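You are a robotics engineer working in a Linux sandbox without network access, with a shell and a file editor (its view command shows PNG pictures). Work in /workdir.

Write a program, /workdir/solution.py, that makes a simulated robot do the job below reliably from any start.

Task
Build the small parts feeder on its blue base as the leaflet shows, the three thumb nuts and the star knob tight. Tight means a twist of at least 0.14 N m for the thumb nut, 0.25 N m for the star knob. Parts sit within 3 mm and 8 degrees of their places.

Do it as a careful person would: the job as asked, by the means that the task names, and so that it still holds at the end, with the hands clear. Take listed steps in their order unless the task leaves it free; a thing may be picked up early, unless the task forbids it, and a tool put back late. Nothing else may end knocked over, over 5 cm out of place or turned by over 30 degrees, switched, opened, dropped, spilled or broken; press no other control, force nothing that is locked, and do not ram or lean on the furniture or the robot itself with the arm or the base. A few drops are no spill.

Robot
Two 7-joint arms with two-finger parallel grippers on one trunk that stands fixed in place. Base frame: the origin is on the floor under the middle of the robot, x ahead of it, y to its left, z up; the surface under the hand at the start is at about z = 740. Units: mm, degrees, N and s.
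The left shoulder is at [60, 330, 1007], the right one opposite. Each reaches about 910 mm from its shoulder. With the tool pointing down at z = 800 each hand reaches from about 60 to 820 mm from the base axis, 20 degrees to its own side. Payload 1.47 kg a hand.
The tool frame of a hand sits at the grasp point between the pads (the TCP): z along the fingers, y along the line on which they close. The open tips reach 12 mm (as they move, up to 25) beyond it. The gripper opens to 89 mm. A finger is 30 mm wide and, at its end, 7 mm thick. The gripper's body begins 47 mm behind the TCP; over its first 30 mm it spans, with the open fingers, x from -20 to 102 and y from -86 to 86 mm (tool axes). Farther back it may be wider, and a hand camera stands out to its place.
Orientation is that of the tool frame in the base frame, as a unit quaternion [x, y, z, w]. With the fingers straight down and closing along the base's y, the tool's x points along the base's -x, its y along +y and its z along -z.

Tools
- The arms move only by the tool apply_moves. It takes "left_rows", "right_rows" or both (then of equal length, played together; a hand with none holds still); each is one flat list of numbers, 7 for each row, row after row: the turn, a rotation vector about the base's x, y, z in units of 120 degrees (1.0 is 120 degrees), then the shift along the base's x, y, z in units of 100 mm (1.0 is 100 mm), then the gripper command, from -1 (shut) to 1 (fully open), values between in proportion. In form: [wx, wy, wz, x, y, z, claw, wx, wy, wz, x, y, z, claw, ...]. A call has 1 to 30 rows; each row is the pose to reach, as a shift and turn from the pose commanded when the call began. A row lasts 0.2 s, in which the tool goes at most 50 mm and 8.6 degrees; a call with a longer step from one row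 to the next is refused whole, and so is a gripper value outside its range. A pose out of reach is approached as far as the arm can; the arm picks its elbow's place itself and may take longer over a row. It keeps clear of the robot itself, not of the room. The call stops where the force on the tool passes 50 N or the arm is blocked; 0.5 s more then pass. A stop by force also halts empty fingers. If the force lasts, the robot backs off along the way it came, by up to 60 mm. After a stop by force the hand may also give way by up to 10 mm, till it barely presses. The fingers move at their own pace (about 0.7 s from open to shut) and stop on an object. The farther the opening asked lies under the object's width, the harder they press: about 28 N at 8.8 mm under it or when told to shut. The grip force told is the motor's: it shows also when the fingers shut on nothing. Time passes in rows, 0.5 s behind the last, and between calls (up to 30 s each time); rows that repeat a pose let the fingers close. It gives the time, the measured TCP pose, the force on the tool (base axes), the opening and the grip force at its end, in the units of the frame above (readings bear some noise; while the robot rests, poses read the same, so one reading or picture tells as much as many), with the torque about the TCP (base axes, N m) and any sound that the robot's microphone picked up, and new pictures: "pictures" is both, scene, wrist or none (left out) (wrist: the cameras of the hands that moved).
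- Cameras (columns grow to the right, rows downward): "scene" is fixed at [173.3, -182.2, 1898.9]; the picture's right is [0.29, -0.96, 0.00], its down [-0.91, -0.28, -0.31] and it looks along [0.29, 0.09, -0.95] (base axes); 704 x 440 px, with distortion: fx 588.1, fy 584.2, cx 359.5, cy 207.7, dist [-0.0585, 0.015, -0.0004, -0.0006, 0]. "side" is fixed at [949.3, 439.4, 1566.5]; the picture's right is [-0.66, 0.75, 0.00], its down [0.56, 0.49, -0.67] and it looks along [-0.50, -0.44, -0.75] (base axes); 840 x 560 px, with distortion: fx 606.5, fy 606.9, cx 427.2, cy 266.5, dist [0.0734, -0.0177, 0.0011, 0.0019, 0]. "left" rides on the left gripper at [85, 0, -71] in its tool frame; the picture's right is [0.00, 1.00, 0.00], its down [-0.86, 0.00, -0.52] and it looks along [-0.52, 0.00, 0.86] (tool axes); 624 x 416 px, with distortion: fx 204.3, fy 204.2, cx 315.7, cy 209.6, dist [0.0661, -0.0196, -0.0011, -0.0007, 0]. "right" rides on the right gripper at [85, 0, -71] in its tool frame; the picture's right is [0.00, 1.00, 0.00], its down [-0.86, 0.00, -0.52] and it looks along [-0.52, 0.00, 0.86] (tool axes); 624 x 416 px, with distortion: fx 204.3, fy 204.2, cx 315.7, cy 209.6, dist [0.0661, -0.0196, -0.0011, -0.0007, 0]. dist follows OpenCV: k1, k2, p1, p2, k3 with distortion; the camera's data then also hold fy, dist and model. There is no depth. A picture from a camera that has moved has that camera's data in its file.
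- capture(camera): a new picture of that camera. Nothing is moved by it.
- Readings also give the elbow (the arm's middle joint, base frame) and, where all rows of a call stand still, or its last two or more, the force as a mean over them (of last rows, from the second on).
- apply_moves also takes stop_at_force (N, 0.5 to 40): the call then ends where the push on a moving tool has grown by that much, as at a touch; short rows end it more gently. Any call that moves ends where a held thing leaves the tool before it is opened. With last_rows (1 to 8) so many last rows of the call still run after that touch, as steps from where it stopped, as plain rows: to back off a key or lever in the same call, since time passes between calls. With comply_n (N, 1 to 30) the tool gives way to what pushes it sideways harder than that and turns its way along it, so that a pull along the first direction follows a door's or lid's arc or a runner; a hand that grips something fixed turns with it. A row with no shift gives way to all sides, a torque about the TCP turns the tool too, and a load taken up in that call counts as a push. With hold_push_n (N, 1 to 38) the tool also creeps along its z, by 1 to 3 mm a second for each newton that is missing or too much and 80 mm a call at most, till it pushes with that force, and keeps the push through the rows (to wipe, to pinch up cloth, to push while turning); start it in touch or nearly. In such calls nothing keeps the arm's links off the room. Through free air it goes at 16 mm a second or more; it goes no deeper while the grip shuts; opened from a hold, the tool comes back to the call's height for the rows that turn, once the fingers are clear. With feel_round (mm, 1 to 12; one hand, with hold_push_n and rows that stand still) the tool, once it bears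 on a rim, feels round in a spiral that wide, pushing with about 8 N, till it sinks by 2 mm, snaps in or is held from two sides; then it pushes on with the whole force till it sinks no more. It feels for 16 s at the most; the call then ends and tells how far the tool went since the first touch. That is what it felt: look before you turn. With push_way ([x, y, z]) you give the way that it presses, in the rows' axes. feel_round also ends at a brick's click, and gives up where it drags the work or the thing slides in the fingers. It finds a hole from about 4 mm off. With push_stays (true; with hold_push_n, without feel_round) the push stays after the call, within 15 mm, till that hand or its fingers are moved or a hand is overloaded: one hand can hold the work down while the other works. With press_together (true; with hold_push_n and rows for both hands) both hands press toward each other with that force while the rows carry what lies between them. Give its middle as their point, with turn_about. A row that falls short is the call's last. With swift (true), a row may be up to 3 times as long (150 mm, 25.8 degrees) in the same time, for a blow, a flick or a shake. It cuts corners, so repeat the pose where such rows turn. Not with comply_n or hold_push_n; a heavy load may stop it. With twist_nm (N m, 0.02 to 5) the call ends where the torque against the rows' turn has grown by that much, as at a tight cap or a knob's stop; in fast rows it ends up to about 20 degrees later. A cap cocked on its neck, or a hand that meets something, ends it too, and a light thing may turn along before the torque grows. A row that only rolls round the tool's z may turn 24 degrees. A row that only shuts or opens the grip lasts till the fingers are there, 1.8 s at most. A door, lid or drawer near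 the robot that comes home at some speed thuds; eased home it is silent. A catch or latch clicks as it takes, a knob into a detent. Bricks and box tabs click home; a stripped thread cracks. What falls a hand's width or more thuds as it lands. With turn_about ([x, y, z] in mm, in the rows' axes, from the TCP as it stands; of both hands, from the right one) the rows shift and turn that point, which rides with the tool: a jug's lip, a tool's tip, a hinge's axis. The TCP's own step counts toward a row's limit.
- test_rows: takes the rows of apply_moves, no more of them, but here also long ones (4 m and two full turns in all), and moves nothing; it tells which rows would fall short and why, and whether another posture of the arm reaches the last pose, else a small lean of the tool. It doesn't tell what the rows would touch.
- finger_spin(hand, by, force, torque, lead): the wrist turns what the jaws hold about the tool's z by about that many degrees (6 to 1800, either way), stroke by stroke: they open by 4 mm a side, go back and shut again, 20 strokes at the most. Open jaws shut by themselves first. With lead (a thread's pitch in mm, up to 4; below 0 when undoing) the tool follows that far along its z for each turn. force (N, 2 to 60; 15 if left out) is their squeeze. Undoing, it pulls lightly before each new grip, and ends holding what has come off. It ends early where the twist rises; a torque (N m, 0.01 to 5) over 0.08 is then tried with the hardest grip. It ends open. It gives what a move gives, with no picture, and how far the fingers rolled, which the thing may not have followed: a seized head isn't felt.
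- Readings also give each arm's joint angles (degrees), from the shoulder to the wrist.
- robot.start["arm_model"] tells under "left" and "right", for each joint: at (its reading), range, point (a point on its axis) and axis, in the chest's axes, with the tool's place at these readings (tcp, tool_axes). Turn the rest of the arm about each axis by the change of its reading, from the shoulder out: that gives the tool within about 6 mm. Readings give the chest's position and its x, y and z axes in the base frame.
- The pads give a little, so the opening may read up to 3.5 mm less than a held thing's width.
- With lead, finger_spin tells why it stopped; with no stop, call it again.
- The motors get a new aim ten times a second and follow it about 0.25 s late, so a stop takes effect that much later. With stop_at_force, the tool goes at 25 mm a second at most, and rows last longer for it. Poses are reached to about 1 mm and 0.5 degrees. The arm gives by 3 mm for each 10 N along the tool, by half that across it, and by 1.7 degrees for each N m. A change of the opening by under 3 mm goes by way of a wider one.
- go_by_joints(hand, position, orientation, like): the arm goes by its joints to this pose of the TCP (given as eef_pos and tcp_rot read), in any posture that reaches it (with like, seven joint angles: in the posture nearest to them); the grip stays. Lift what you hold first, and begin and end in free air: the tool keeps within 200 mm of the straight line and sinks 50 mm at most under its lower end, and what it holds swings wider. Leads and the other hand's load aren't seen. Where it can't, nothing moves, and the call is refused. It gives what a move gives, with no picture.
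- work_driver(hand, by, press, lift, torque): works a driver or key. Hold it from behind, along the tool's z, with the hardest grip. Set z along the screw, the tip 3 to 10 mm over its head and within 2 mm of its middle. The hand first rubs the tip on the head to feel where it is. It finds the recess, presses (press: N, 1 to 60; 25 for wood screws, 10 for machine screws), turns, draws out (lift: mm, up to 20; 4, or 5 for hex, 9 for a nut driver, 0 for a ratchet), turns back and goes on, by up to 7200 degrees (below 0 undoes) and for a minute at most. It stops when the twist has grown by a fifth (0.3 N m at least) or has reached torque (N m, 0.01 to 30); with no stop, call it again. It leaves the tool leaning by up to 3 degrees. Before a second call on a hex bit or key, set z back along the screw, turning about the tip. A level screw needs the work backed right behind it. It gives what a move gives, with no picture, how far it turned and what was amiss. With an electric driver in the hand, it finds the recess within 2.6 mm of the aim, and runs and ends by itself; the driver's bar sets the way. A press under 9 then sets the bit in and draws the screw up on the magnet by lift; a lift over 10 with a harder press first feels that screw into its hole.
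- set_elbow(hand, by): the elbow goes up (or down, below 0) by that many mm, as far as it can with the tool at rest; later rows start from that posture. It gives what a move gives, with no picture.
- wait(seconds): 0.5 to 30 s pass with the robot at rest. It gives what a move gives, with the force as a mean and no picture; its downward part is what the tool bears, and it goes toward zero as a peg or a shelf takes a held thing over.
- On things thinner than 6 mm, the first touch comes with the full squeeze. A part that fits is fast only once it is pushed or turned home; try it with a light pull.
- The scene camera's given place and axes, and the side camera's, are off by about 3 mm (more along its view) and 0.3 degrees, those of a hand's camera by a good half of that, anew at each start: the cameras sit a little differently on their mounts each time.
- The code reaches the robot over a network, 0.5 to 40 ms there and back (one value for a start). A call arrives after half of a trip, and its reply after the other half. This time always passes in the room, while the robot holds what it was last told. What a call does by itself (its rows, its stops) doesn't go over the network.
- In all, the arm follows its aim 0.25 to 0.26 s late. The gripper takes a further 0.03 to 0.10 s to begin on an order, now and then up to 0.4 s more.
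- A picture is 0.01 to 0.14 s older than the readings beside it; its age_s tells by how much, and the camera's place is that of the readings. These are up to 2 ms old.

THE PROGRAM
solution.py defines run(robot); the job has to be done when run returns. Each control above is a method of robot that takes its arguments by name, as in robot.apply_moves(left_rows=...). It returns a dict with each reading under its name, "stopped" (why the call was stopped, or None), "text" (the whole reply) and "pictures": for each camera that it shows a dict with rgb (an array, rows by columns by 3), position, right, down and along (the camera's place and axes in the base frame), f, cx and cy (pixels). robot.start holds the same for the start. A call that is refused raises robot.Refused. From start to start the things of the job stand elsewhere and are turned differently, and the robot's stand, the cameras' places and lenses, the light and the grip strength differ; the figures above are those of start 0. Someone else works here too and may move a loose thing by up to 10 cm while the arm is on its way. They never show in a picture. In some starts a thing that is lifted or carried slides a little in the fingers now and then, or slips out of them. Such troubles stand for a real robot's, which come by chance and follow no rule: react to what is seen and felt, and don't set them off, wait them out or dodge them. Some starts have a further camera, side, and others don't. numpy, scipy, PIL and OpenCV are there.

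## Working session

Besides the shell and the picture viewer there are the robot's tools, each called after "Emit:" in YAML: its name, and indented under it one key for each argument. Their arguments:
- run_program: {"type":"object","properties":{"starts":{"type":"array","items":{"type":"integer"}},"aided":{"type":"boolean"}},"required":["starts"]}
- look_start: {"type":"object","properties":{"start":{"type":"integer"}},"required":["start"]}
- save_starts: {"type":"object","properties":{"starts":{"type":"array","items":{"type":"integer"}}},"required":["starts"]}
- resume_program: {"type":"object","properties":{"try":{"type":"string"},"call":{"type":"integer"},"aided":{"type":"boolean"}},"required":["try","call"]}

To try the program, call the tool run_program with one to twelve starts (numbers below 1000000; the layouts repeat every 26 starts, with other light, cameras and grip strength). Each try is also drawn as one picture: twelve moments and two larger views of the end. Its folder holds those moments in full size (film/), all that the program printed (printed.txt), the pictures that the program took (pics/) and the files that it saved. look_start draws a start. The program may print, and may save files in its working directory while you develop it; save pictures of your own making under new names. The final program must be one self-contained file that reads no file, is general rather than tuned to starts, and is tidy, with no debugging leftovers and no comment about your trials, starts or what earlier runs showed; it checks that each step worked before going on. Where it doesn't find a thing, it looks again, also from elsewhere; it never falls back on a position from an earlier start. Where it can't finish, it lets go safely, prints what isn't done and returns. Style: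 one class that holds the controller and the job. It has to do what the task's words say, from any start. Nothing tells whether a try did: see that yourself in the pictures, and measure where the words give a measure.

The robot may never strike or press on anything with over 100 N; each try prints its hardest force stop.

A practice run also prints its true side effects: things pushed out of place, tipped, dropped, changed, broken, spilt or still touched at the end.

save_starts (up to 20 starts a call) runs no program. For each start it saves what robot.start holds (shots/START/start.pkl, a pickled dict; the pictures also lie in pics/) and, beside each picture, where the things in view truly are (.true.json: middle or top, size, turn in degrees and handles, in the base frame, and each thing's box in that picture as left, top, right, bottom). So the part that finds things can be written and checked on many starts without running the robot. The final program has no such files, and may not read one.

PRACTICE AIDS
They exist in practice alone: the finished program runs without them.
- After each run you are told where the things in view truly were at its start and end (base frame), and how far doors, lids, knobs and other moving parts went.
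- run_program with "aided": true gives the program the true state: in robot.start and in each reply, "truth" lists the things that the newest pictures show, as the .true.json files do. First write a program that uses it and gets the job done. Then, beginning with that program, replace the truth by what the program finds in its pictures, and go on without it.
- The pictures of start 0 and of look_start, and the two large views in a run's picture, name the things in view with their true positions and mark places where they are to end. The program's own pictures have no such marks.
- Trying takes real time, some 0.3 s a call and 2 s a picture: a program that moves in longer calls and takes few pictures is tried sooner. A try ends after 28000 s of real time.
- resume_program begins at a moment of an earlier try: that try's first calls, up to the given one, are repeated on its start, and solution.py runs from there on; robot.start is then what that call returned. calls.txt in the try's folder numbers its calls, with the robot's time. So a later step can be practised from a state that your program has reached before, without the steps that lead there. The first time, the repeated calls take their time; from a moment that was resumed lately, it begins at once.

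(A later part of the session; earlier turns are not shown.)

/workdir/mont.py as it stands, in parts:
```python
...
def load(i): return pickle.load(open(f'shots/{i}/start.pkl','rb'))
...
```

View /workdir/v/m0.png

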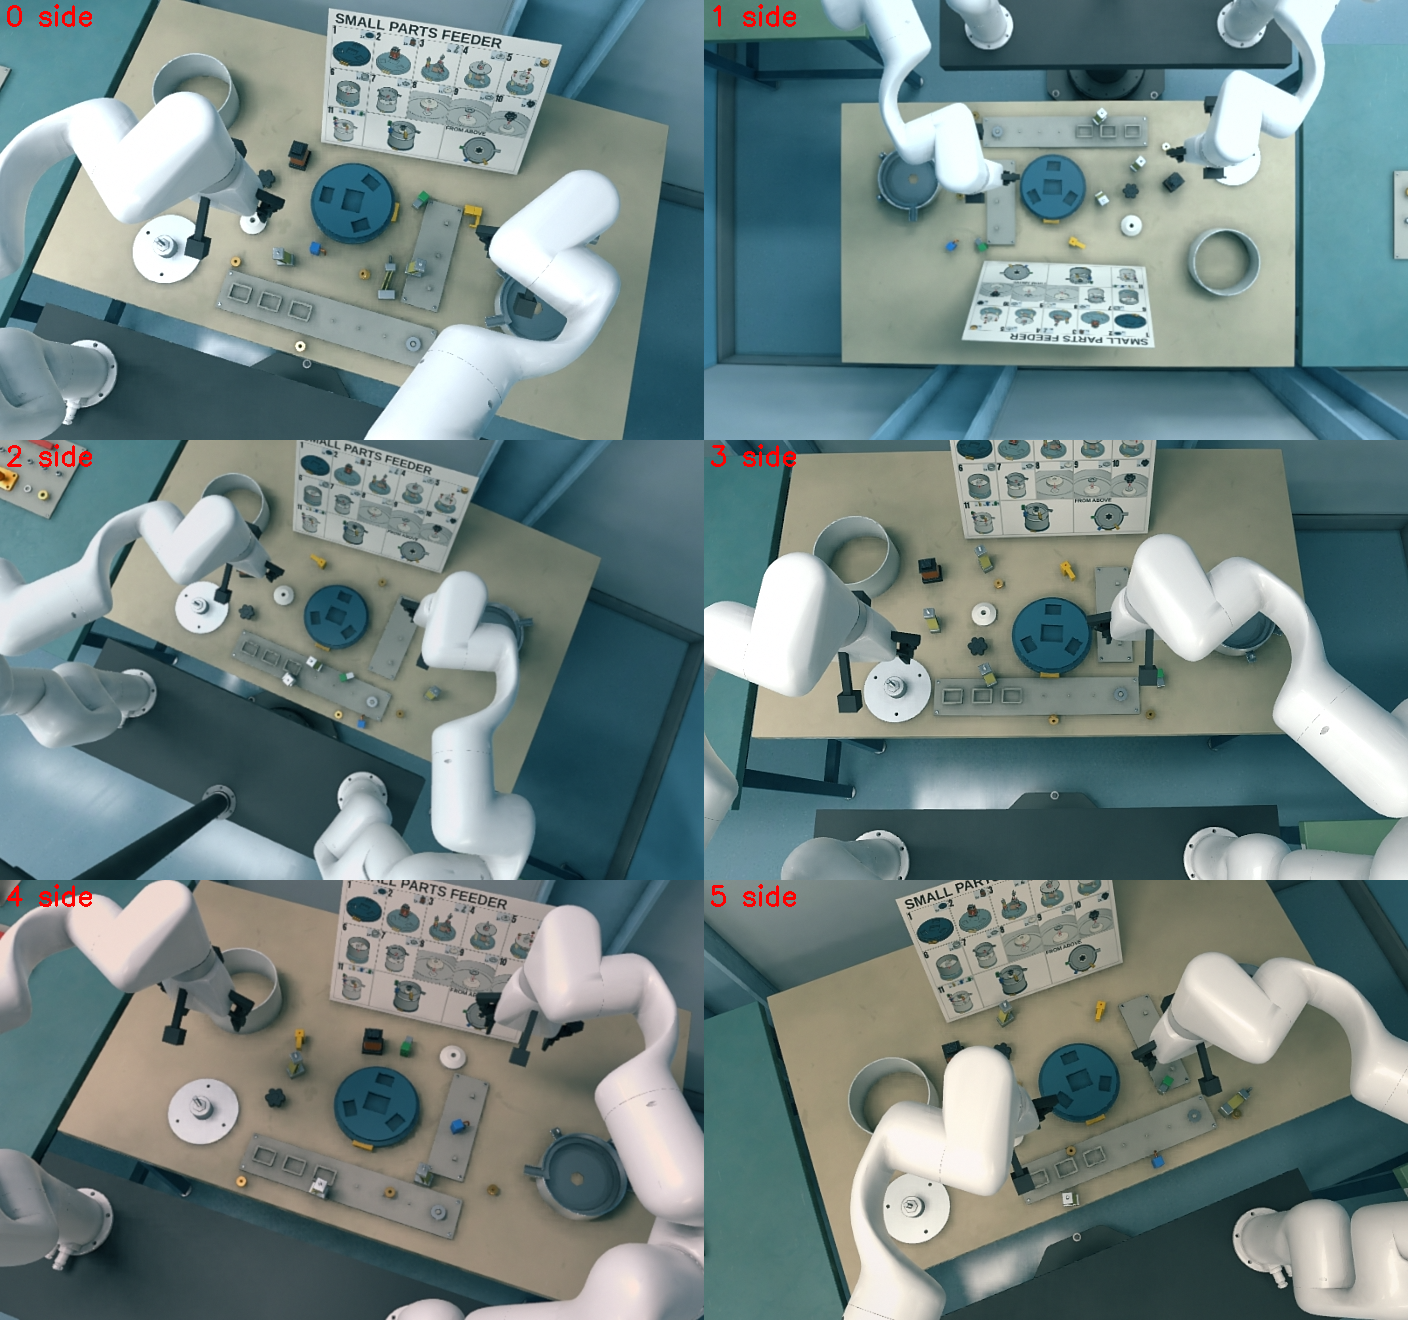

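View /workdir/v/leaf.png

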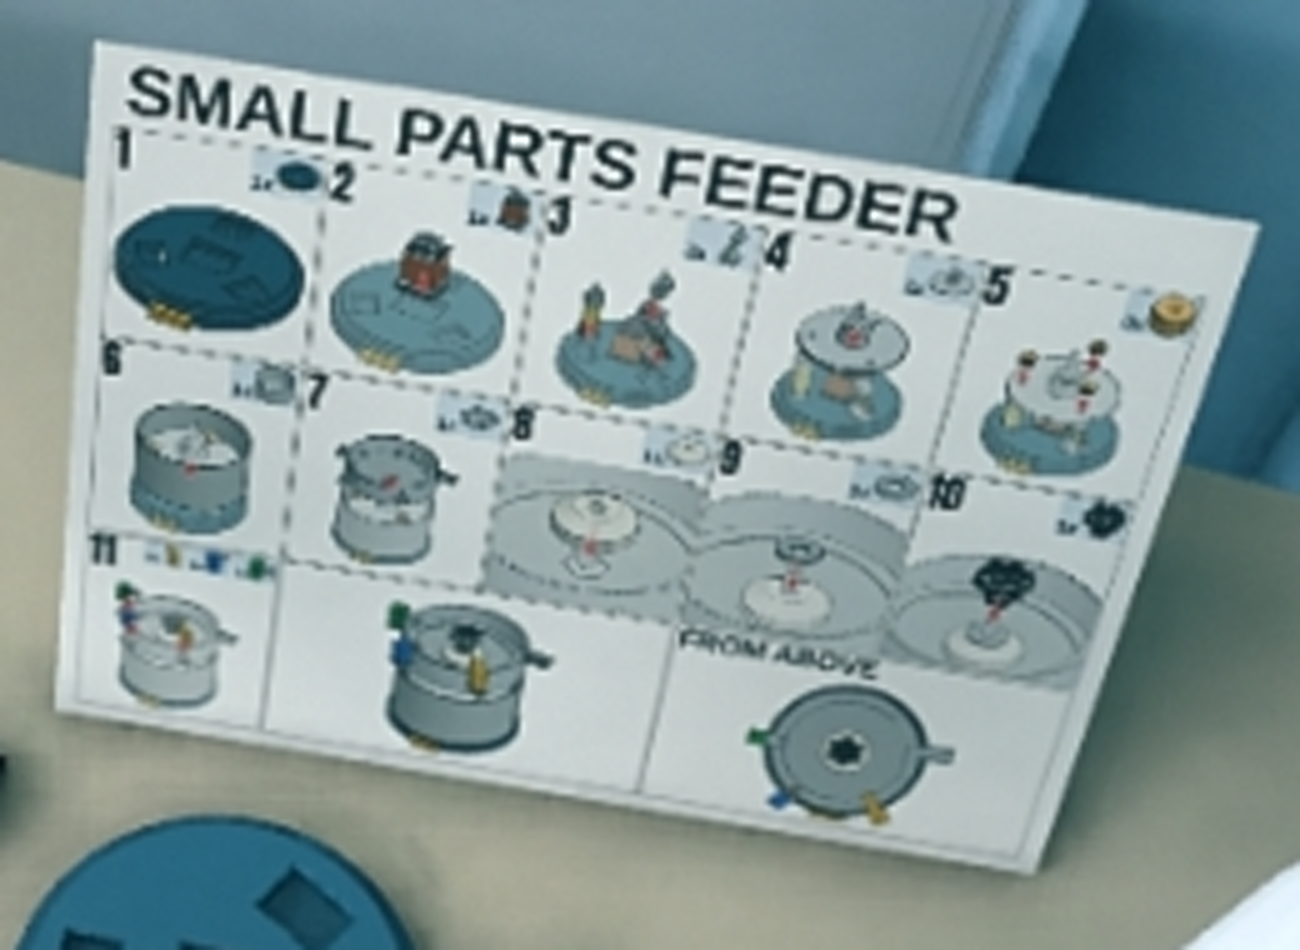

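View /workdir/v/m6.png

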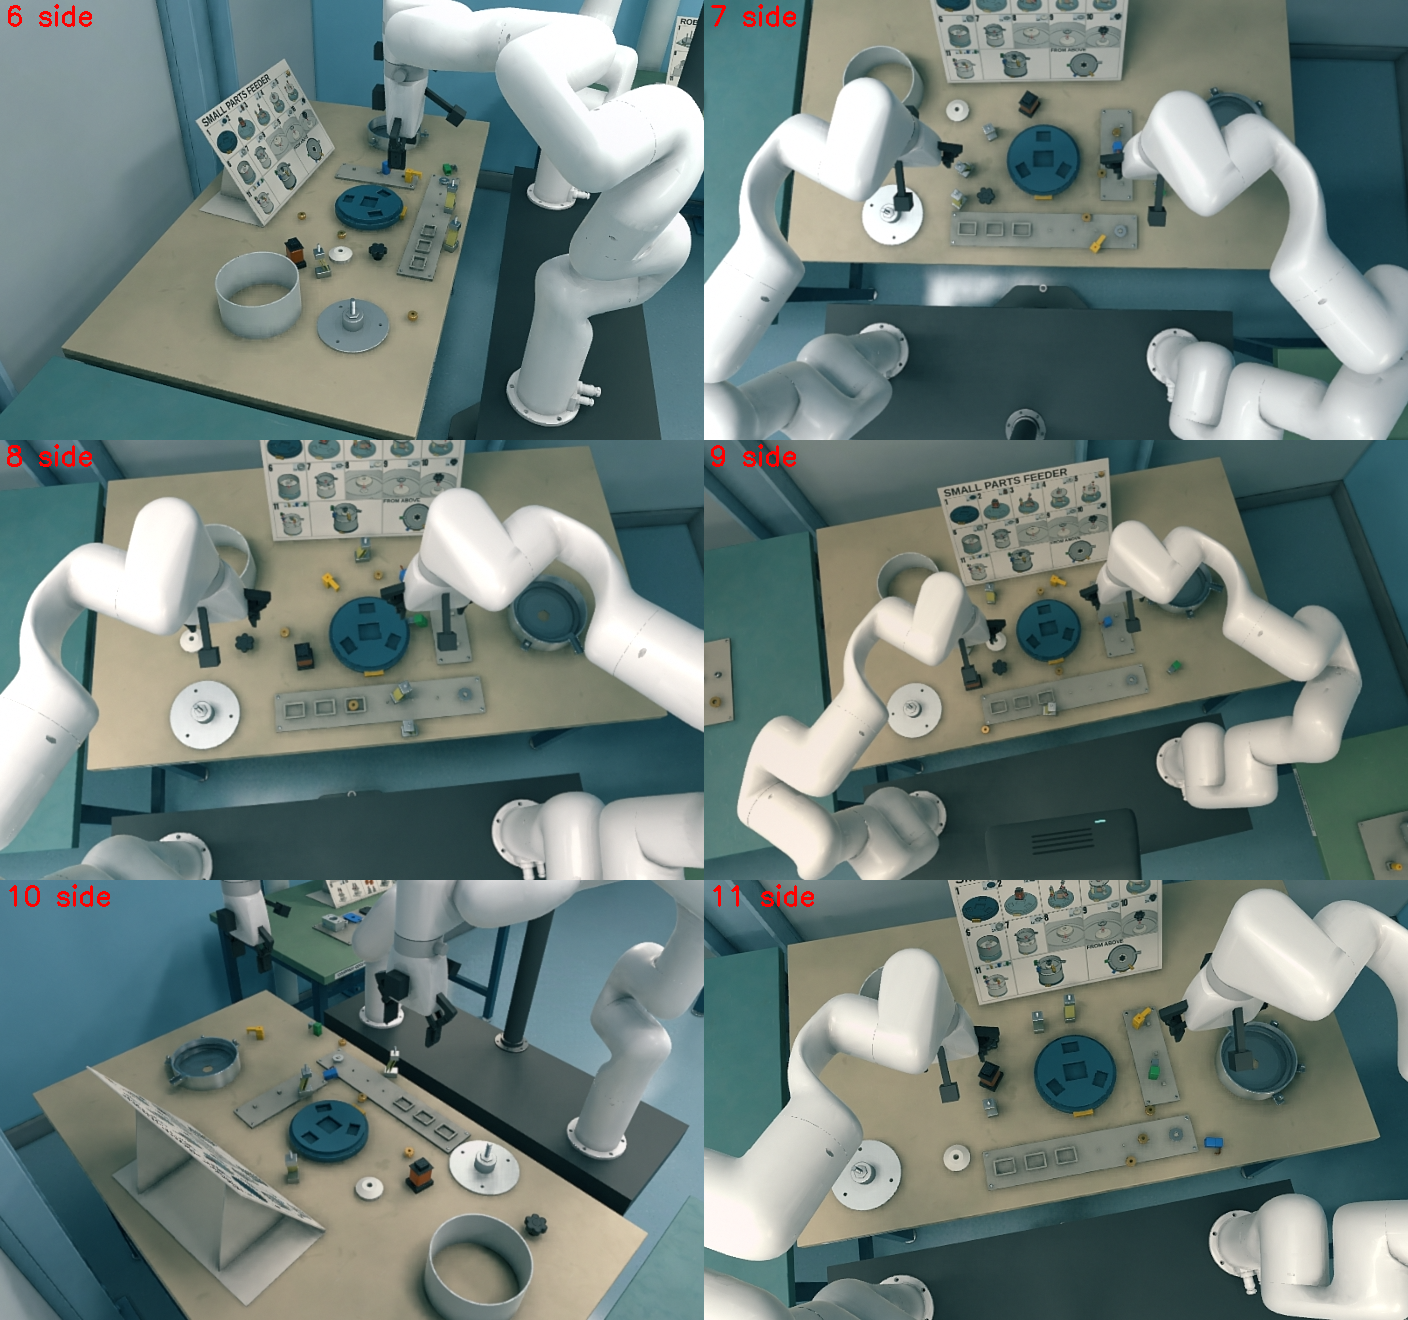

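View /workdir/v/m12.png

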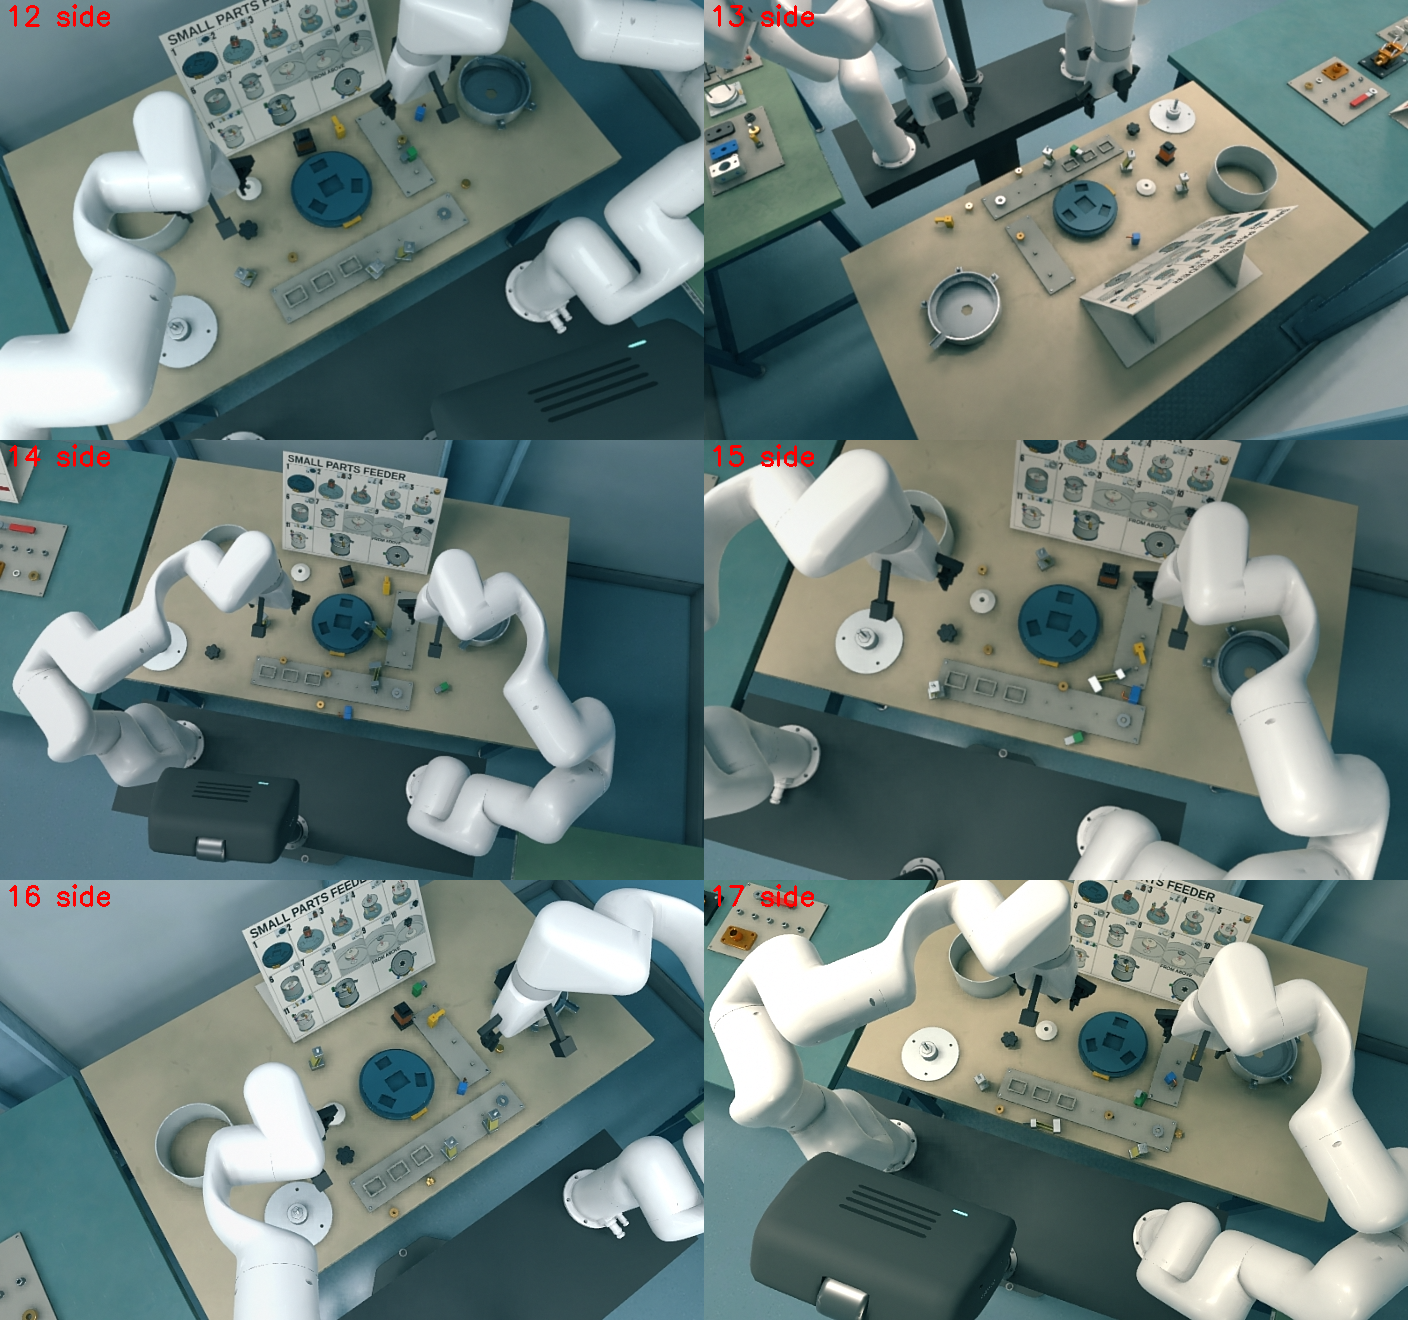

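View /workdir/v/m18.png

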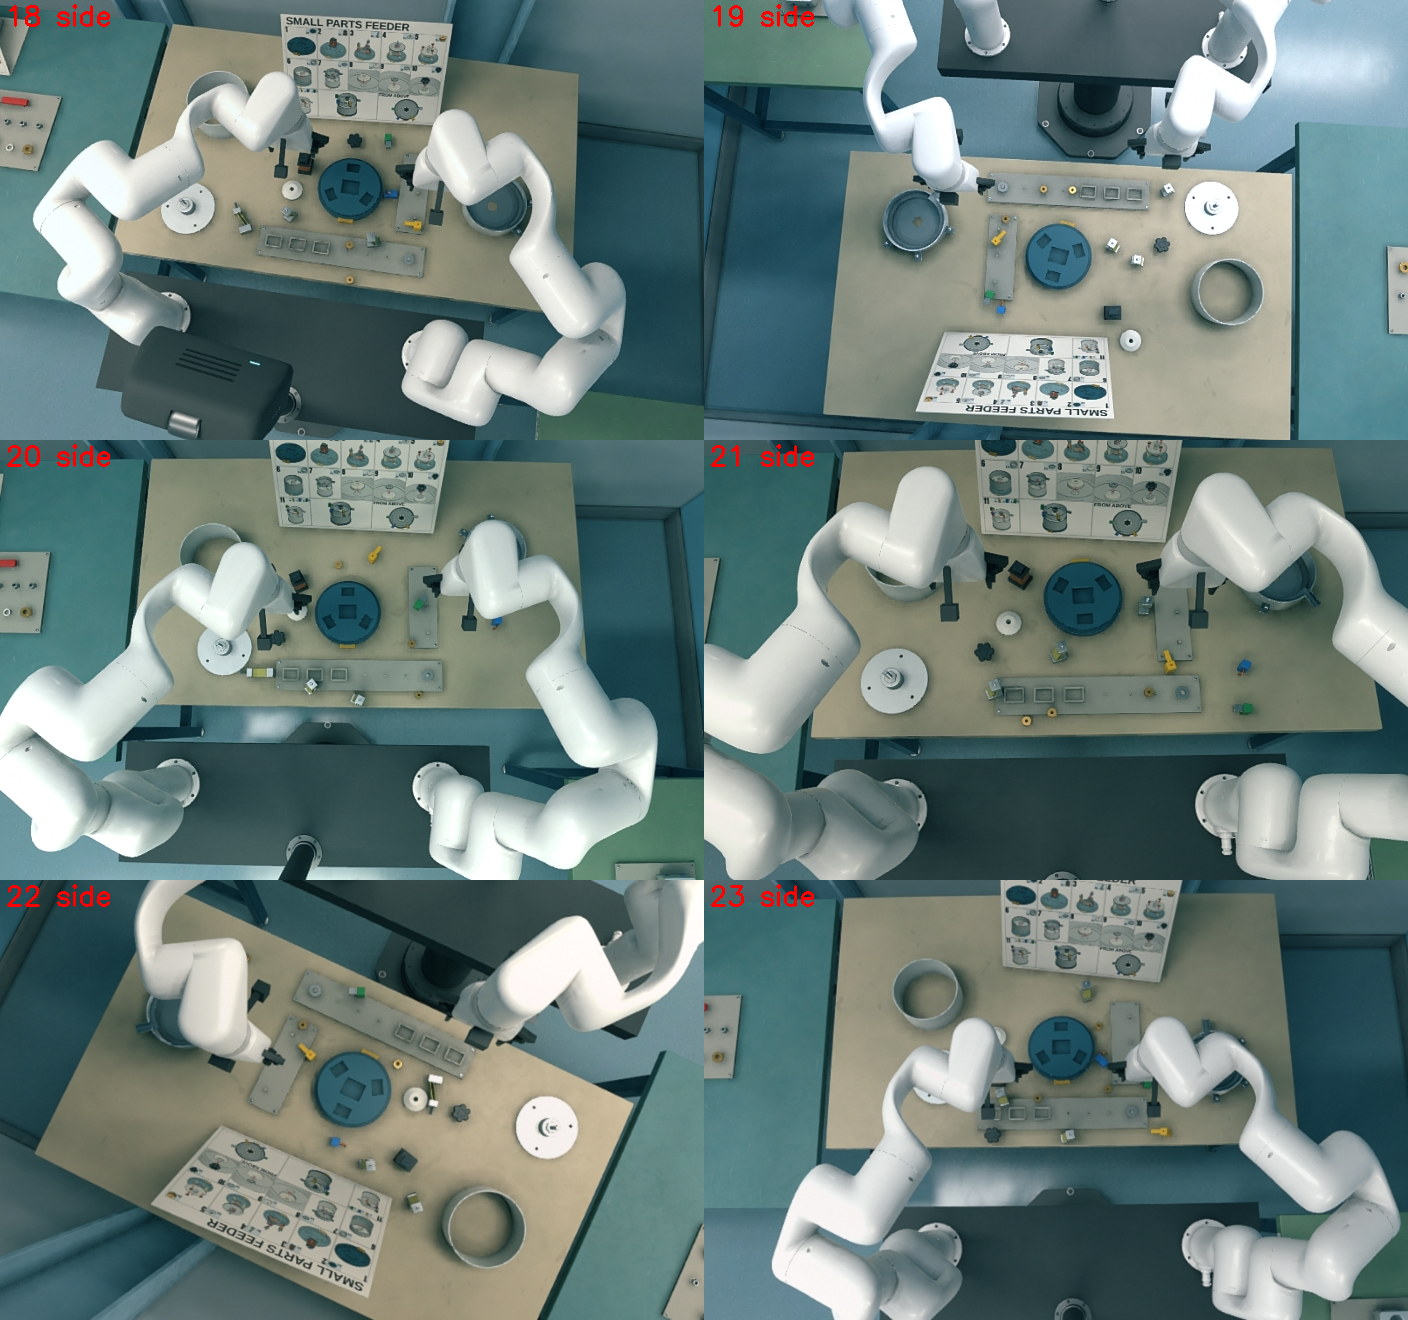

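```bash
cd /workdir; cat > tr.py <<'E'
import json,glob,collections
def truth(i):
    out=[]
    for f in sorted(glob.glob(f'shots/{i}/pics/*.true.json')):
        for t in json.load(open(f))['things']:
            if not any(o['name']==t['name'] and o['centre']==t['centre'] for o in out): out.append(t)
    return out
if __name__=='__main__':
    d=collections.defaultdict(list)
    for i in range(26):
        for t in truth(i): d[t['name']].append((i,t))
    for n,l in d.items():
        print('==',n,len(l),set(tuple(t['size']) for i,t in l), set(k for i,t in l for k in t))
        print(' '.join('%d:(%d,%d,%d y%d t%d)'%(i,*t['centre'],t['yaw'],t['tilt']) for i,t in l))
E
python3 tr.py
```

```text
== feeder base 26 {(172.0, 179.0, 34.0)} {'size', 'foot_top_z', 'centre', 'box', 'yaw', 'name', 'tilt'}
0:(532,-67,757 y3 t0) 1:(492,-161,757 y87 t0) 2:(457,-80,757 y-90 t0) 3:(520,-13,757 y-93 t0) 4:(456,-130,757 y-90 t0) 5:(497,-111,757 y-90 t0) 6:(500,-130,757 y-89 t0) 7:(502,-26,757 y-89 t0) 8:(489,-73,757 y-90 t0) 9:(465,-72,757 y-89 t0) 10:(471,-81,757 y-89 t0) 11:(457,-80,757 y-90 t0) 12:(457,-80,757 y-90 t0) 13:(535,25,757 y-174 t0) 14:(457,-30,757 y-90 t0) 15:(457,-130,757 y-90 t0) 16:(507,-130,757 y-90 t0) 17:(465,-91,757 y-92 t0) 18:(457,-80,757 y-90 t0) 19:(665,-97,757 y-102 t0) 20:(501,-99,757 y-90 t0) 21:(511,-53,757 y93 t0) 22:(557,-80,757 y-90 t0) 23:(556,20,757 y-90 t0) 24:(408,-65,757 y3 t1) 25:(550,-88,757 y-95 t0)
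== magnet coil 26 {(44.0, 36.0, 66.0)} {'size', 'foot_top_z', 'centre', 'box', 'yaw', 'name', 'tilt'}
0:(597,72,773 y-1 t0) 1:(475,150,773 y131 t0) 2:(482,193,773 y-67 t0) 3:(674,256,773 y-81 t0) 4:(592,-79,773 y-77 t0) 5:(656,113,773 y-94 t0) 6:(610,109,773 y-46 t0) 7:(640,11,773 y-32 t0) 8:(452,68,773 y3 t0) 9:(370,148,773 y91 t0) 10:(433,144,773 y169 t0) 11:(484,95,773 y144 t0) 12:(583,-80,773 y-100 t0) 13:(518,316,773 y-171 t0) 14:(596,-15,773 y26 t0) 15:(587,-208,773 y-89 t0) 16:(644,-241,773 y-180 t0) 17:(562,86,773 y-29 t0) 18:(511,49,773 y180 t0) 19:(806,50,773 y94 t0) 20:(586,32,773 y-155 t0) 21:(560,85,773 y-125 t0) 22:(653,94,773 y78 t0) 23:(482,185,773 y88 t0) 24:(585,-160,773 y171 t0) 25:(651,112,773 y-79 t0)
== spring pack 78 {(33.0, 22.0, 89.0)} {'size', 'foot_top_z', 'centre', 'box', 'yaw', 'name', 'tilt'}
0:(380,32,784 y106 t0) 0:(432,-220,792 y-89 t0) 0:(404,-172,751 y-75 t90) 1:(517,-35,784 y32 t0) 1:(430,57,784 y137 t0) 1:(309,-40,792 y131 t0) 2:(322,-83,792 y81 t0) 2:(259,-36,792 y-110 t0) 2:(373,-386,784 y-16 t0) 3:(696,136,784 y29 t0) 3:(552,242,784 y6 t0) 3:(429,118,792 y24 t0) 4:(259,-80,792 y-96 t0) 4:(485,54,784 y-45 t0) 4:(347,-260,784 y86 t0) 5:(278,-1,784 y73 t0) 5:(698,-17,784 y-76 t0) 5:(340,-406,756 y-73 t89) 6:(538,128,784 y33 t0) 6:(281,-43,784 y-109 t0) 6:(308,-184,792 y-96 t0) 7:(571,101,784 y-151 t0) 7:(480,155,784 y144 t0) 7:(405,166,784 y-35 t0) 8:(279,-132,784 y90 t0) 8:(352,-121,792 y-70 t0) 8:(686,-76,784 y-88 t0) 9:(594,61,784 y-16 t0) 9:(465,147,784 y143 t0) 9:(254,-32,792 y-104 t0) 10:(230,-130,784 y132 t0) 10:(431,-215,792 y152 t0) 10:(605,-40,784 y51 t0) 11:(417,103,784 y-179 t0) 11:(587,-23,784 y177 t0) 11:(601,-95,784 y-4 t0) 12:(374,160,784 y123 t0) 12:(257,-66,792 y-166 t0) 12:(257,-134,792 y-127 t0) 13:(627,282,784 y-111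 t0) 13:(356,23,792 y-64 t0) 13:(485,200,784 y63 t0) 14:(422,184,784 y-32 t0) 14:(321,-145,761 y106 t76) 14:(451,-124,776 y-3 t53) 15:(589,-68,784 y134 t0) 15:(256,74,792 y-65 t0) 15:(374,-261,759 y-138 t79) 16:(314,-131,792 y4 t0) 16:(657,-7,784 y-102 t0) 16:(312,-244,792 y-7 t0) 17:(217,7,751 y19 t90) 17:(226,-223,784 y-60 t0) 17:(271,178,784 y-128 t0) 18:(367,64,784 y150 t0) 18:(323,-159,792 y103 t0) 18:(345,190,751 y116 t90) 19:(478,180,784 y-61 t0) 19:(669,108,784 y-96 t0) 19:(633,43,784 y-118 t0) 20:(345,133,756 y89 t89) 20:(277,-127,784 y-115 t0) 20:(307,-11,792 y-49 t0) 21:(297,136,792 y-70 t0) 21:(378,1,784 y-72 t0) 21:(485,-185,784 y175 t0) 22:(698,21,784 y118 t0) 22:(494,86,751 y103 t90) 22:(728,150,784 y42 t0) 23:(329,8,784 y-81 t0) 23:(428,167,792 y16 t0) 23:(708,-46,784 y14 t0) 24:(260,-102,792 y129 t0) 24:(380,-184,751 y107 t90) 24:(257,-185,792 y10 t0) 25:(330,58,784 y-24 t0) 25:(332,-94,784 y-39 t0) 25:(684,17,784 y81 t0)
== drive plate 26 {(144.0, 144.0, 75.0)} {'size', 'foot_top_z', 'centre', 'box', 'yaw', 'name', 'tilt'}
0:(336,268,777 y107 t0) 1:(411,306,777 y136 t0) 2:(341,263,777 y-5 t0) 3:(410,314,777 y100 t0) 4:(342,200,777 y-69 t0) 5:(382,296,777 y104 t0) 6:(430,258,777 y-9 t0) 7:(372,323,777 y-15 t0) 8:(352,279,777 y177 t0) 9:(329,309,777 y-113 t0) 10:(306,209,777 y-170 t0) 11:(328,373,777 y-75 t0) 12:(345,323,778 y-83 t0) 13:(400,447,777 y101 t0) 14:(314,451,777 y179 t0) 15:(330,250,777 y136 t0) 16:(381,212,777 y129 t0) 17:(305,331,777 y110 t0) 18:(351,339,777 y11 t0) 19:(516,301,777 y-79 t0) 20:(409,223,778 y-73 t0) 21:(329,350,777 y-95 t0) 22:(448,355,777 y36 t0) 23:(492,334,777 y71 t0) 24:(324,237,777 y-7 t0) 25:(424,244,777 y164 t0)
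== drive cover 26 {(164.0, 164.0, 88.0)} {'size', 'foot_top_z', 'centre', 'box', 'yaw', 'name', 'tilt'}
0:(657,319,784 y-97 t0) 1:(676,271,784 y130 t0) 2:(617,283,784 y93 t0) 3:(698,414,784 y-151 t0) 4:(610,224,784 y-106 t0) 5:(595,259,784 y91 t0) 6:(625,265,784 y92 t0) 7:(673,351,784 y-112 t0) 8:(669,246,784 y88 t0) 9:(652,262,784 y-147 t0) 10:(527,350,784 y109 t0) 11:(670,254,784 y-107 t0) 12:(599,277,784 y-28 t0) 13:(704,418,784 y78 t0) 14:(587,315,784 y51 t0) 15:(573,222,784 y-79 t0) 16:(616,310,784 y-105 t0) 17:(569,283,784 y161 t0) 18:(642,304,784 y-134 t0) 19:(737,334,784 y67 t0) 20:(640,248,784 y62 t0) 21:(591,332,784 y-27 t0) 22:(709,304,784 y47 t0) 23:(700,360,784 y11 t0) 24:(643,286,784 y69 t0) 25:(722,311,784 y-49 t0)
== small feeder bowl 26 {(217.0, 172.0, 44.0)} {'size', 'foot_top_z', 'centre', 'box', 'yaw', 'name', 'tilt'}
0:(432,-464,762 y115 t0) 1:(468,-536,762 y-3 t0) 2:(577,-474,762 y-58 t0) 3:(564,-414,762 y15 t0) 4:(448,-543,762 y96 t0) 5:(535,-520,762 y-79 t0) 6:(527,-528,762 y-119 t0) 7:(597,-458,762 y74 t0) 8:(501,-456,762 y-165 t0) 9:(522,-447,762 y-124 t0) 10:(552,-465,762 y8 t0) 11:(421,-463,762 y14 t0) 12:(492,-523,762 y-24 t0) 13:(608,-373,762 y-72 t0) 14:(543,-387,762 y151 t0) 15:(448,-540,762 y-142 t0) 16:(515,-541,762 y-163 t0) 17:(571,-448,762 y1 t0) 18:(476,-460,762 y44 t0) 19:(597,-469,762 y134 t0) 20:(675,-481,762 y-178 t0) 21:(556,-483,762 y-149 t0) 22:(564,-503,762 y-52 t0) 23:(519,-371,762 y1 t0) 24:(552,-472,762 y158 t0) 25:(602,-452,762 y-149 t0)
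== centre cone 26 {(54.0, 54.0, 18.0)} {'size', 'foot_top_z', 'centre', 'box', 'yaw', 'name', 'tilt'}
0:(439,120,749 y75 t0) 1:(588,42,749 y-104 t0) 2:(459,74,749 y114 t0) 3:(577,136,749 y-96 t0) 4:(620,-247,749 y97 t0) 5:(450,63,749 y-86 t0) 6:(520,57,749 y60 t0) 7:(628,183,749 y57 t0) 8:(517,304,749 y77 t0) 9:(469,71,749 y-110 t0) 10:(516,88,749 y-15 t0) 11:(328,187,749 y102 t0) 12:(552,72,749 y-134 t0) 13:(568,204,749 y-153 t0) 14:(593,117,749 y142 t0) 15:(472,41,749 y-168 t0) 16:(531,28,749 y-71 t0) 17:(454,77,749 y-78 t0) 18:(438,73,749 y163 t0) 19:(875,100,749 y11 t0) 20:(512,36,749 y-98 t0) 21:(454,109,749 y88 t0) 22:(519,57,749 y-85 t0) 23:(596,190,749 y63 t0) 24:(447,109,749 y-87 t0) 25:(565,139,749 y-163 t0)
== clamp washer 26 {(28.0, 28.0, 3.0)} {'size', 'foot_top_z', 'centre', 'box', 'yaw', 'name', 'tilt'}
0:(292,-255,758 y-90 t0) 1:(342,-305,758 y-90 t0) 2:(292,-255,758 y-90 t0) 3:(392,-155,758 y-90 t0) 4:(292,-305,758 y-90 t0) 5:(342,-305,758 y-90 t0) 6:(342,-305,758 y-90 t0) 7:(342,-205,758 y-90 t0) 8:(342,-255,758 y-90 t0) 9:(292,-255,758 y-90 t0) 10:(292,-255,758 y-90 t0) 11:(292,-255,758 y-90 t0) 12:(292,-255,758 y-90 t0) 13:(392,-155,758 y-90 t0) 14:(292,-205,758 y-90 t0) 15:(292,-305,758 y-90 t0) 16:(342,-305,758 y-90 t0) 17:(292,-255,758 y-90 t0) 18:(292,-255,758 y-90 t0) 19:(492,-255,758 y-90 t0) 20:(342,-305,758 y-90 t0) 21:(292,-255,758 y-90 t0) 22:(392,-255,758 y-90 t0) 23:(392,-155,758 y-90 t0) 24:(292,-255,758 y-90 t0) 25:(392,-255,758 y-90 t0)
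== track wiper 26 {(36.0, 18.0, 34.0)} {'size', 'foot_top_z', 'centre', 'box', 'yaw', 'name', 'tilt'}
0:(573,-195,757 y-26 t0) 1:(637,-347,757 y33 t0) 2:(325,-169,765 y131 t0) 3:(424,-236,757 y10 t0) 4:(610,-148,757 y177 t0) 5:(423,-272,765 y-56 t0) 6:(337,-382,749 y23 t90) 7:(441,-294,757 y-160 t0) 8:(513,-178,755 y-99 t29) 9:(300,-369,757 y-59 t0) 10:(249,-397,757 y100 t0) 11:(437,-243,765 y164 t0) 12:(440,-258,765 y-87 t0) 13:(372,105,765 y-161 t0) 14:(324,-318,757 y-53 t0) 15:(230,-217,757 y-57 t0) 16:(688,-325,757 y96 t0) 17:(356,-192,760 y-96 t88) 18:(608,-161,757 y10 t0) 19:(785,-269,765 y160 t0) 20:(533,-287,765 y144 t0) 21:(255,-376,757 y-95 t0) 22:(357,-166,765 y113 t0) 23:(471,-207,749 y84 t90) 24:(499,-188,757 y-175 t0) 25:(458,-280,757 y-168 t0)
== air jet 26 {(35.0, 18.0, 34.0)} {'size', 'foot_top_z', 'centre', 'box', 'yaw', 'name', 'tilt'}
0:(417,-28,757 y86 t0) 1:(636,-420,757 y-41 t0) 2:(237,-250,757 y-165 t0) 3:(575,-248,757 y70 t0) 4:(470,-301,765 y127 t0) 5:(290,-194,757 y178 t0) 6:(499,-310,765 y-38 t0) 7:(530,-198,765 y7 t0) 8:(630,-162,757 y-159 t0) 9:(455,-220,765 y-81 t0) 10:(341,-230,755 y61 t76) 11:(255,-326,749 y-13 t90) 12:(526,-346,757 y128 t0) 13:(679,67,757 y59 t0) 14:(218,-78,749 y-86 t90) 15:(349,-308,753 y-93 t75) 16:(423,-253,757 y132 t0) 17:(419,-254,765 y52 t0) 18:(463,-187,757 y-91 t90) 19:(805,-235,757 y-6 t0) 20:(479,-486,757 y-15 t0) 21:(340,-387,757 y-26 t0) 22:(681,-56,757 y-83 t0) 23:(533,-88,749 y135 t90) 24:(497,-252,765 y-68 t0) 25:(689,-182,757 y-114 t0)
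== light gate 26 {(43.0, 18.0, 34.0)} {'size', 'foot_top_z', 'centre', 'box', 'yaw', 'name', 'tilt'}
0:(574,-305,749 y3 t90) 1:(634,-97,757 y-117 t0) 2:(579,27,757 y-101 t0) 3:(669,-50,757 y30 t0) 4:(547,68,757 y16 t0) 5:(631,-212,757 y-36 t0) 6:(424,-290,765 y-5 t0) 7:(312,-154,765 y143 t0) 8:(617,-2,757 y36 t0) 9:(597,-125,757 y54 t0) 10:(381,-489,757 y135 t0) 11:(557,-245,765 y124 t0) 12:(583,-164,757 y176 t0) 13:(371,-309,757 y58 t0) 14:(594,-129,753 y-173 t31) 15:(431,-309,765 y28 t0) 16:(594,-305,765 y95 t0) 17:(520,-299,753 y171 t31) 18:(381,-253,765 y-90 t0) 19:(629,-252,765 y-39 t0) 20:(666,-170,757 y143 t0) 21:(360,-229,757 y-164 t0) 22:(527,-210,757 y71 t0) 23:(340,-227,753 y-97 t31) 24:(596,-230,757 y-16 t0) 25:(373,-327,753 y110 t31)
== thumb nut 78 {(19.0, 19.0, 15.0)} {'size', 'foot_top_z', 'centre', 'box', 'yaw', 'name', 'tilt'}
0:(228,-50,748 y12 t180) 0:(349,125,747 y64 t0) 0:(397,-129,750 y92 t43) 1:(298,-365,747 y31 t0) 1:(509,-404,747 y-106 t0) 1:(382,131,747 y179 t0) 2:(227,-189,748 y-120 t180) 2:(596,-153,747 y10 t0) 2:(293,-333,747 y-18 t0) 3:(343,-15,750 y-112 t46) 3:(350,-216,747 y47 t0) 3:(648,106,747 y25 t0) 4:(230,68,747 y-129 t0) 4:(368,-394,747 y-73 t0) 4:(299,-208,755 y-81 t0) 5:(314,-392,747 y-98 t0) 5:(543,14,747 y4 t0) 5:(370,-39,755 y62 t0) 6:(321,206,747 y15 t0) 6:(657,-58,747 y8 t0) 6:(539,-11,747 y108 t0) 7:(372,-127,755 y84 t0) 7:(577,-196,755 y164 t0) 7:(477,-162,755 y83 t0) 8:(340,-25,755 y-73 t0) 8:(635,-107,747 y-168 t0) 8:(515,107,747 y165 t0) 9:(241,137,747 y20 t0) 9:(586,-72,747 y79 t0) 9:(355,-76,748 y-134 t180) 10:(230,-308,748 y-11 t180) 10:(391,79,747 y-97 t0) 10:(345,-113,747 y149 t0) 11:(354,-217,747 y-15 t0) 11:(296,-187,755 y-21 t0) 11:(255,-153,755 y136 t0) 12:(485,-270,755 y2 t0) 12:(329,-335,747 y-141 t0) 12:(368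,62,747 y162 t0) 13:(330,-62,747 y144 t0) 13:(360,-232,747 y-82 t0) 13:(518,-166,755 y-76 t0) 14:(312,-15,755 y51 t0) 14:(328,109,755 y-83 t0) 14:(227,-12,747 y135 t0) 15:(371,0,747 y-115 t0) 15:(540,61,747 y18 t0) 15:(330,-171,755 y7 t0) 16:(286,-61,750 y-91 t90) 16:(451,-387,747 y-127 t0) 16:(274,42,748 y-179 t180) 17:(303,-303,750 y-179 t90) 17:(291,-134,755 y85 t0) 17:(225,115,747 y155 t0) 18:(219,-114,747 y-177 t0) 18:(308,-100,755 y-124 t0) 18:(515,-254,755 y-13 t0) 19:(492,-147,755 y54 t0) 19:(491,-70,755 y0 t0) 19:(577,-241,755 y154 t0) 20:(292,-283,747 y-129 t0) 20:(639,-71,747 y-82 t0) 20:(424,-265,755 y128 t0) 21:(293,-185,755 y-131 t0) 21:(237,70,747 y128 t0) 21:(253,17,755 y158 t0) 22:(464,-13,748 y-2 t180) 22:(389,-435,747 y9 t0) 22:(476,-245,755 y74 t0) 23:(429,81,755 y-159 t0) 23:(453,-96,747 y65 t0) 23:(622,-78,748 y118 t180) 24:(567,-86,747 y37 t0) 24:(309,-354,747 y-4 t0) 24:(323,-305,750 y1 t90) 25:(473,-218,755 y35 t0) 25:(496,78,747 y-22 t0) 25:(355,-189,755 y-74 t0)
```

```bash
cd /workdir; cat > geo.py <<'E'
import numpy as np, cv2, json, pickle
def K(c): return np.array([[c['f'],0,c['cx']],[0,c.get('fy',c['f']),c['cy']],[0,0,1.]])
def Rc(c):
    R=np.array([c['right'],c['down'],c['along']],float)
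    u,s,v=np.linalg.svd(R); return u@v
def proj(c,P):
    P=np.asarray(P,float).reshape(-1,3)
    q=(P-np.array(c['position']))@Rc(c).T
    return cv2.projectPoints(q,np.zeros(3),np.zeros(3),K(c),np.array(c['dist'],float))[0].reshape(-1,2)
def rays(c,uv):
    uv=np.asarray(uv,float).reshape(-1,1,2)
    n=cv2.undistortPointsIter(uv,K(c),np.array(c['dist'],float),None,None,(3,30,1e-8)).reshape(-1,2)
    d=np.c_[n,np.ones(len(n))]@Rc(c)
    return d/np.linalg.norm(d,axis=1)[:,None]
def onz(c,uv,z):
    d=rays(c,uv);p=np.array(c['position'])
    return p+d*((z-p[2])/d[:,2])[:,None]
def tri(obs):
    A=np.zeros((3,3));b=np.zeros(3)
    for c,uv in obs:
        d=rays(c,[uv])[0];M=np.eye(3)-np.outer(d,d);A+=M;b+=M@np.array(c['position'])
    return np.linalg.solve(A,b)
E
python3 -c "
from geo import *
s=pickle.load(open('shots/0/start.pkl','rb'))['pictures']
print(onz(s['scene'],[(321,142),(517,175)],742))
print(tri([(s['scene'],(562,45)),(s['side'],(24,207))]))
print(onz(s['side'],[(360,388),(273,488),(82,343)],742))
print(onz(s['scene'],[(32,275),(668,125),(130,0),(620,430)],740))
"
```

```text
[[ 647.28489136   48.77625819  742.        ]
 [ 695.89841955 -370.90508086  742.        ]]
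[ 844.86434687 -354.06315064 1008.98109714]
[[ 652.88925449   40.99885178  742.        ]
 [ 838.05514006   61.87683308  742.        ]
 [ 886.6702694  -355.98746877  742.        ]]
[[ 197.21494247  519.84093676  740.        ]
 [ 912.77302463 -668.88124257  740.        ]
 [ 869.35480982  600.12147855  740.        ]
 [ 250.04078856 -670.3109776   740.        ]]
```

```bash
cd /workdir; cat > lib0.py <<'E'
import numpy as np, cv2, pickle, time
from scipy.spatial.transform import Rotation as Rot
DOWN=np.array([[-1.,0,0],[0,1,0],[0,0,-1]])
CAMP=np.array([85.,0,-71]); CAMZ=np.array([-0.5171,0,0.8559])
def rz(a): return Rot.from_euler('z',a,degrees=True).as_matrix()
def ry(a): return Rot.from_euler('y',a,degrees=True).as_matrix()
def rx(a): return Rot.from_euler('x',a,degrees=True).as_matrix()
class Dev:
    def __init__(s,robot):
        s.r=robot; s.st=dict(robot.start); s.cmd={}; s.grip={}; s.n=0; s.log=[]
        for h in ('left','right'): s.cmd[h]=s.pose(h); s.grip[h]=s.st[h+'_opening']/44.5-1
    def pose(s,h): return np.array(s.st[h+'_eef_pos'],float),Rot.from_quat(s.st[h+'_tcp_rot']).as_matrix()
    def upd(s,r):
        s.st.update(r); return r
    def go(s,h,p=None,R=None,w=None,step=45,rstep=8,hold=0,**kw):
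        p0,R0=s.cmd[h]; p=p0 if p is None else np.array(p,float); R=R0 if R is None else R
        g=s.grip[h] if w is None else float(np.clip(w/44.5-1,-1,1))
        g=float(np.clip(g,-1,1))
        rv=Rot.from_matrix(R@R0.T).as_rotvec(degrees=True); d=p-p0
        n=max(1,int(np.ceil(max(np.linalg.norm(d)/step,np.linalg.norm(rv)/rstep))))
        fr=[(i+1)/n for i in range(n)]+[1]*hold; done=0
        while fr:
            ch,fr=fr[:30],fr[30:]
            rows=[float(x) for f in ch for x in [*(rv*(f-done)/120),*(d*(f-done)/100),g]]
            r=s.upd(s.r.apply_moves(**{h+'_rows':rows},**kw)); done=ch[-1]
            if r['stopped']: break
        s.grip[h]=g
        s.cmd[h]=s.pose(h) if r['stopped'] else (p,R)
        pm,Rm=s.pose(h)
        if r['stopped'] or np.linalg.norm(pm-p)>2: print('go',h,'stopped',r['stopped'],'err',(pm-p).round(1))
        return r
    def snap(s,cam,name):
        r=s.r.capture(camera=cam); pic=r['pictures'][cam]
        s.log.append(dict(name=name,cam=cam,pic=pic,st={k:v for k,v in s.st.items() if k not in('pictures','text','arm_model')},truth=r.get('truth')))
        return pic
    def save(s): pickle.dump(s.log,open('log.pkl','wb'))
    def view(s,h,target,dist,R,**kw):
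        cam=np.array(target)-R@CAMZ*dist
        return s.go(h,cam-R@CAMP,R,**kw)
E
cat lib0.py > solution.py; cat >> solution.py <<'E'
def run(robot):
    d=Dev(robot)
    print([m for m in dir(robot) if not m.startswith('_')])
    A=np.array([650,45,742.]);B=np.array([698,-372,742.]);up=np.array([147,18,267.])
    d.go('left',[350,330,1050])
    R=rz(6.5)@ry(-30)@DOWN
    first=True
    for v in (0.72,0.45,0.25):
        for u in ((0.12,0.31,0.5,0.69,0.88) if v!=0.45 else (0.88,0.69,0.5,0.31,0.12)):
            t=A+(B-A)*u+up*v
            r=d.view('right',t,140 if v>0.3 else 160,R)
            if first: print(r['text']); print(r.keys()); first=False
            t0=time.time()
            d.snap('right',f'leaf_{u}_{v}')
            print(d.st['t'],time.time()-t0,d.pose('right')[0]-d.cmd['right'][0])
    r=robot.capture(camera='scene'); print(r['text'],r.keys(),r.get('truth'))
    d.save()
E
```

```text
(no output)
```

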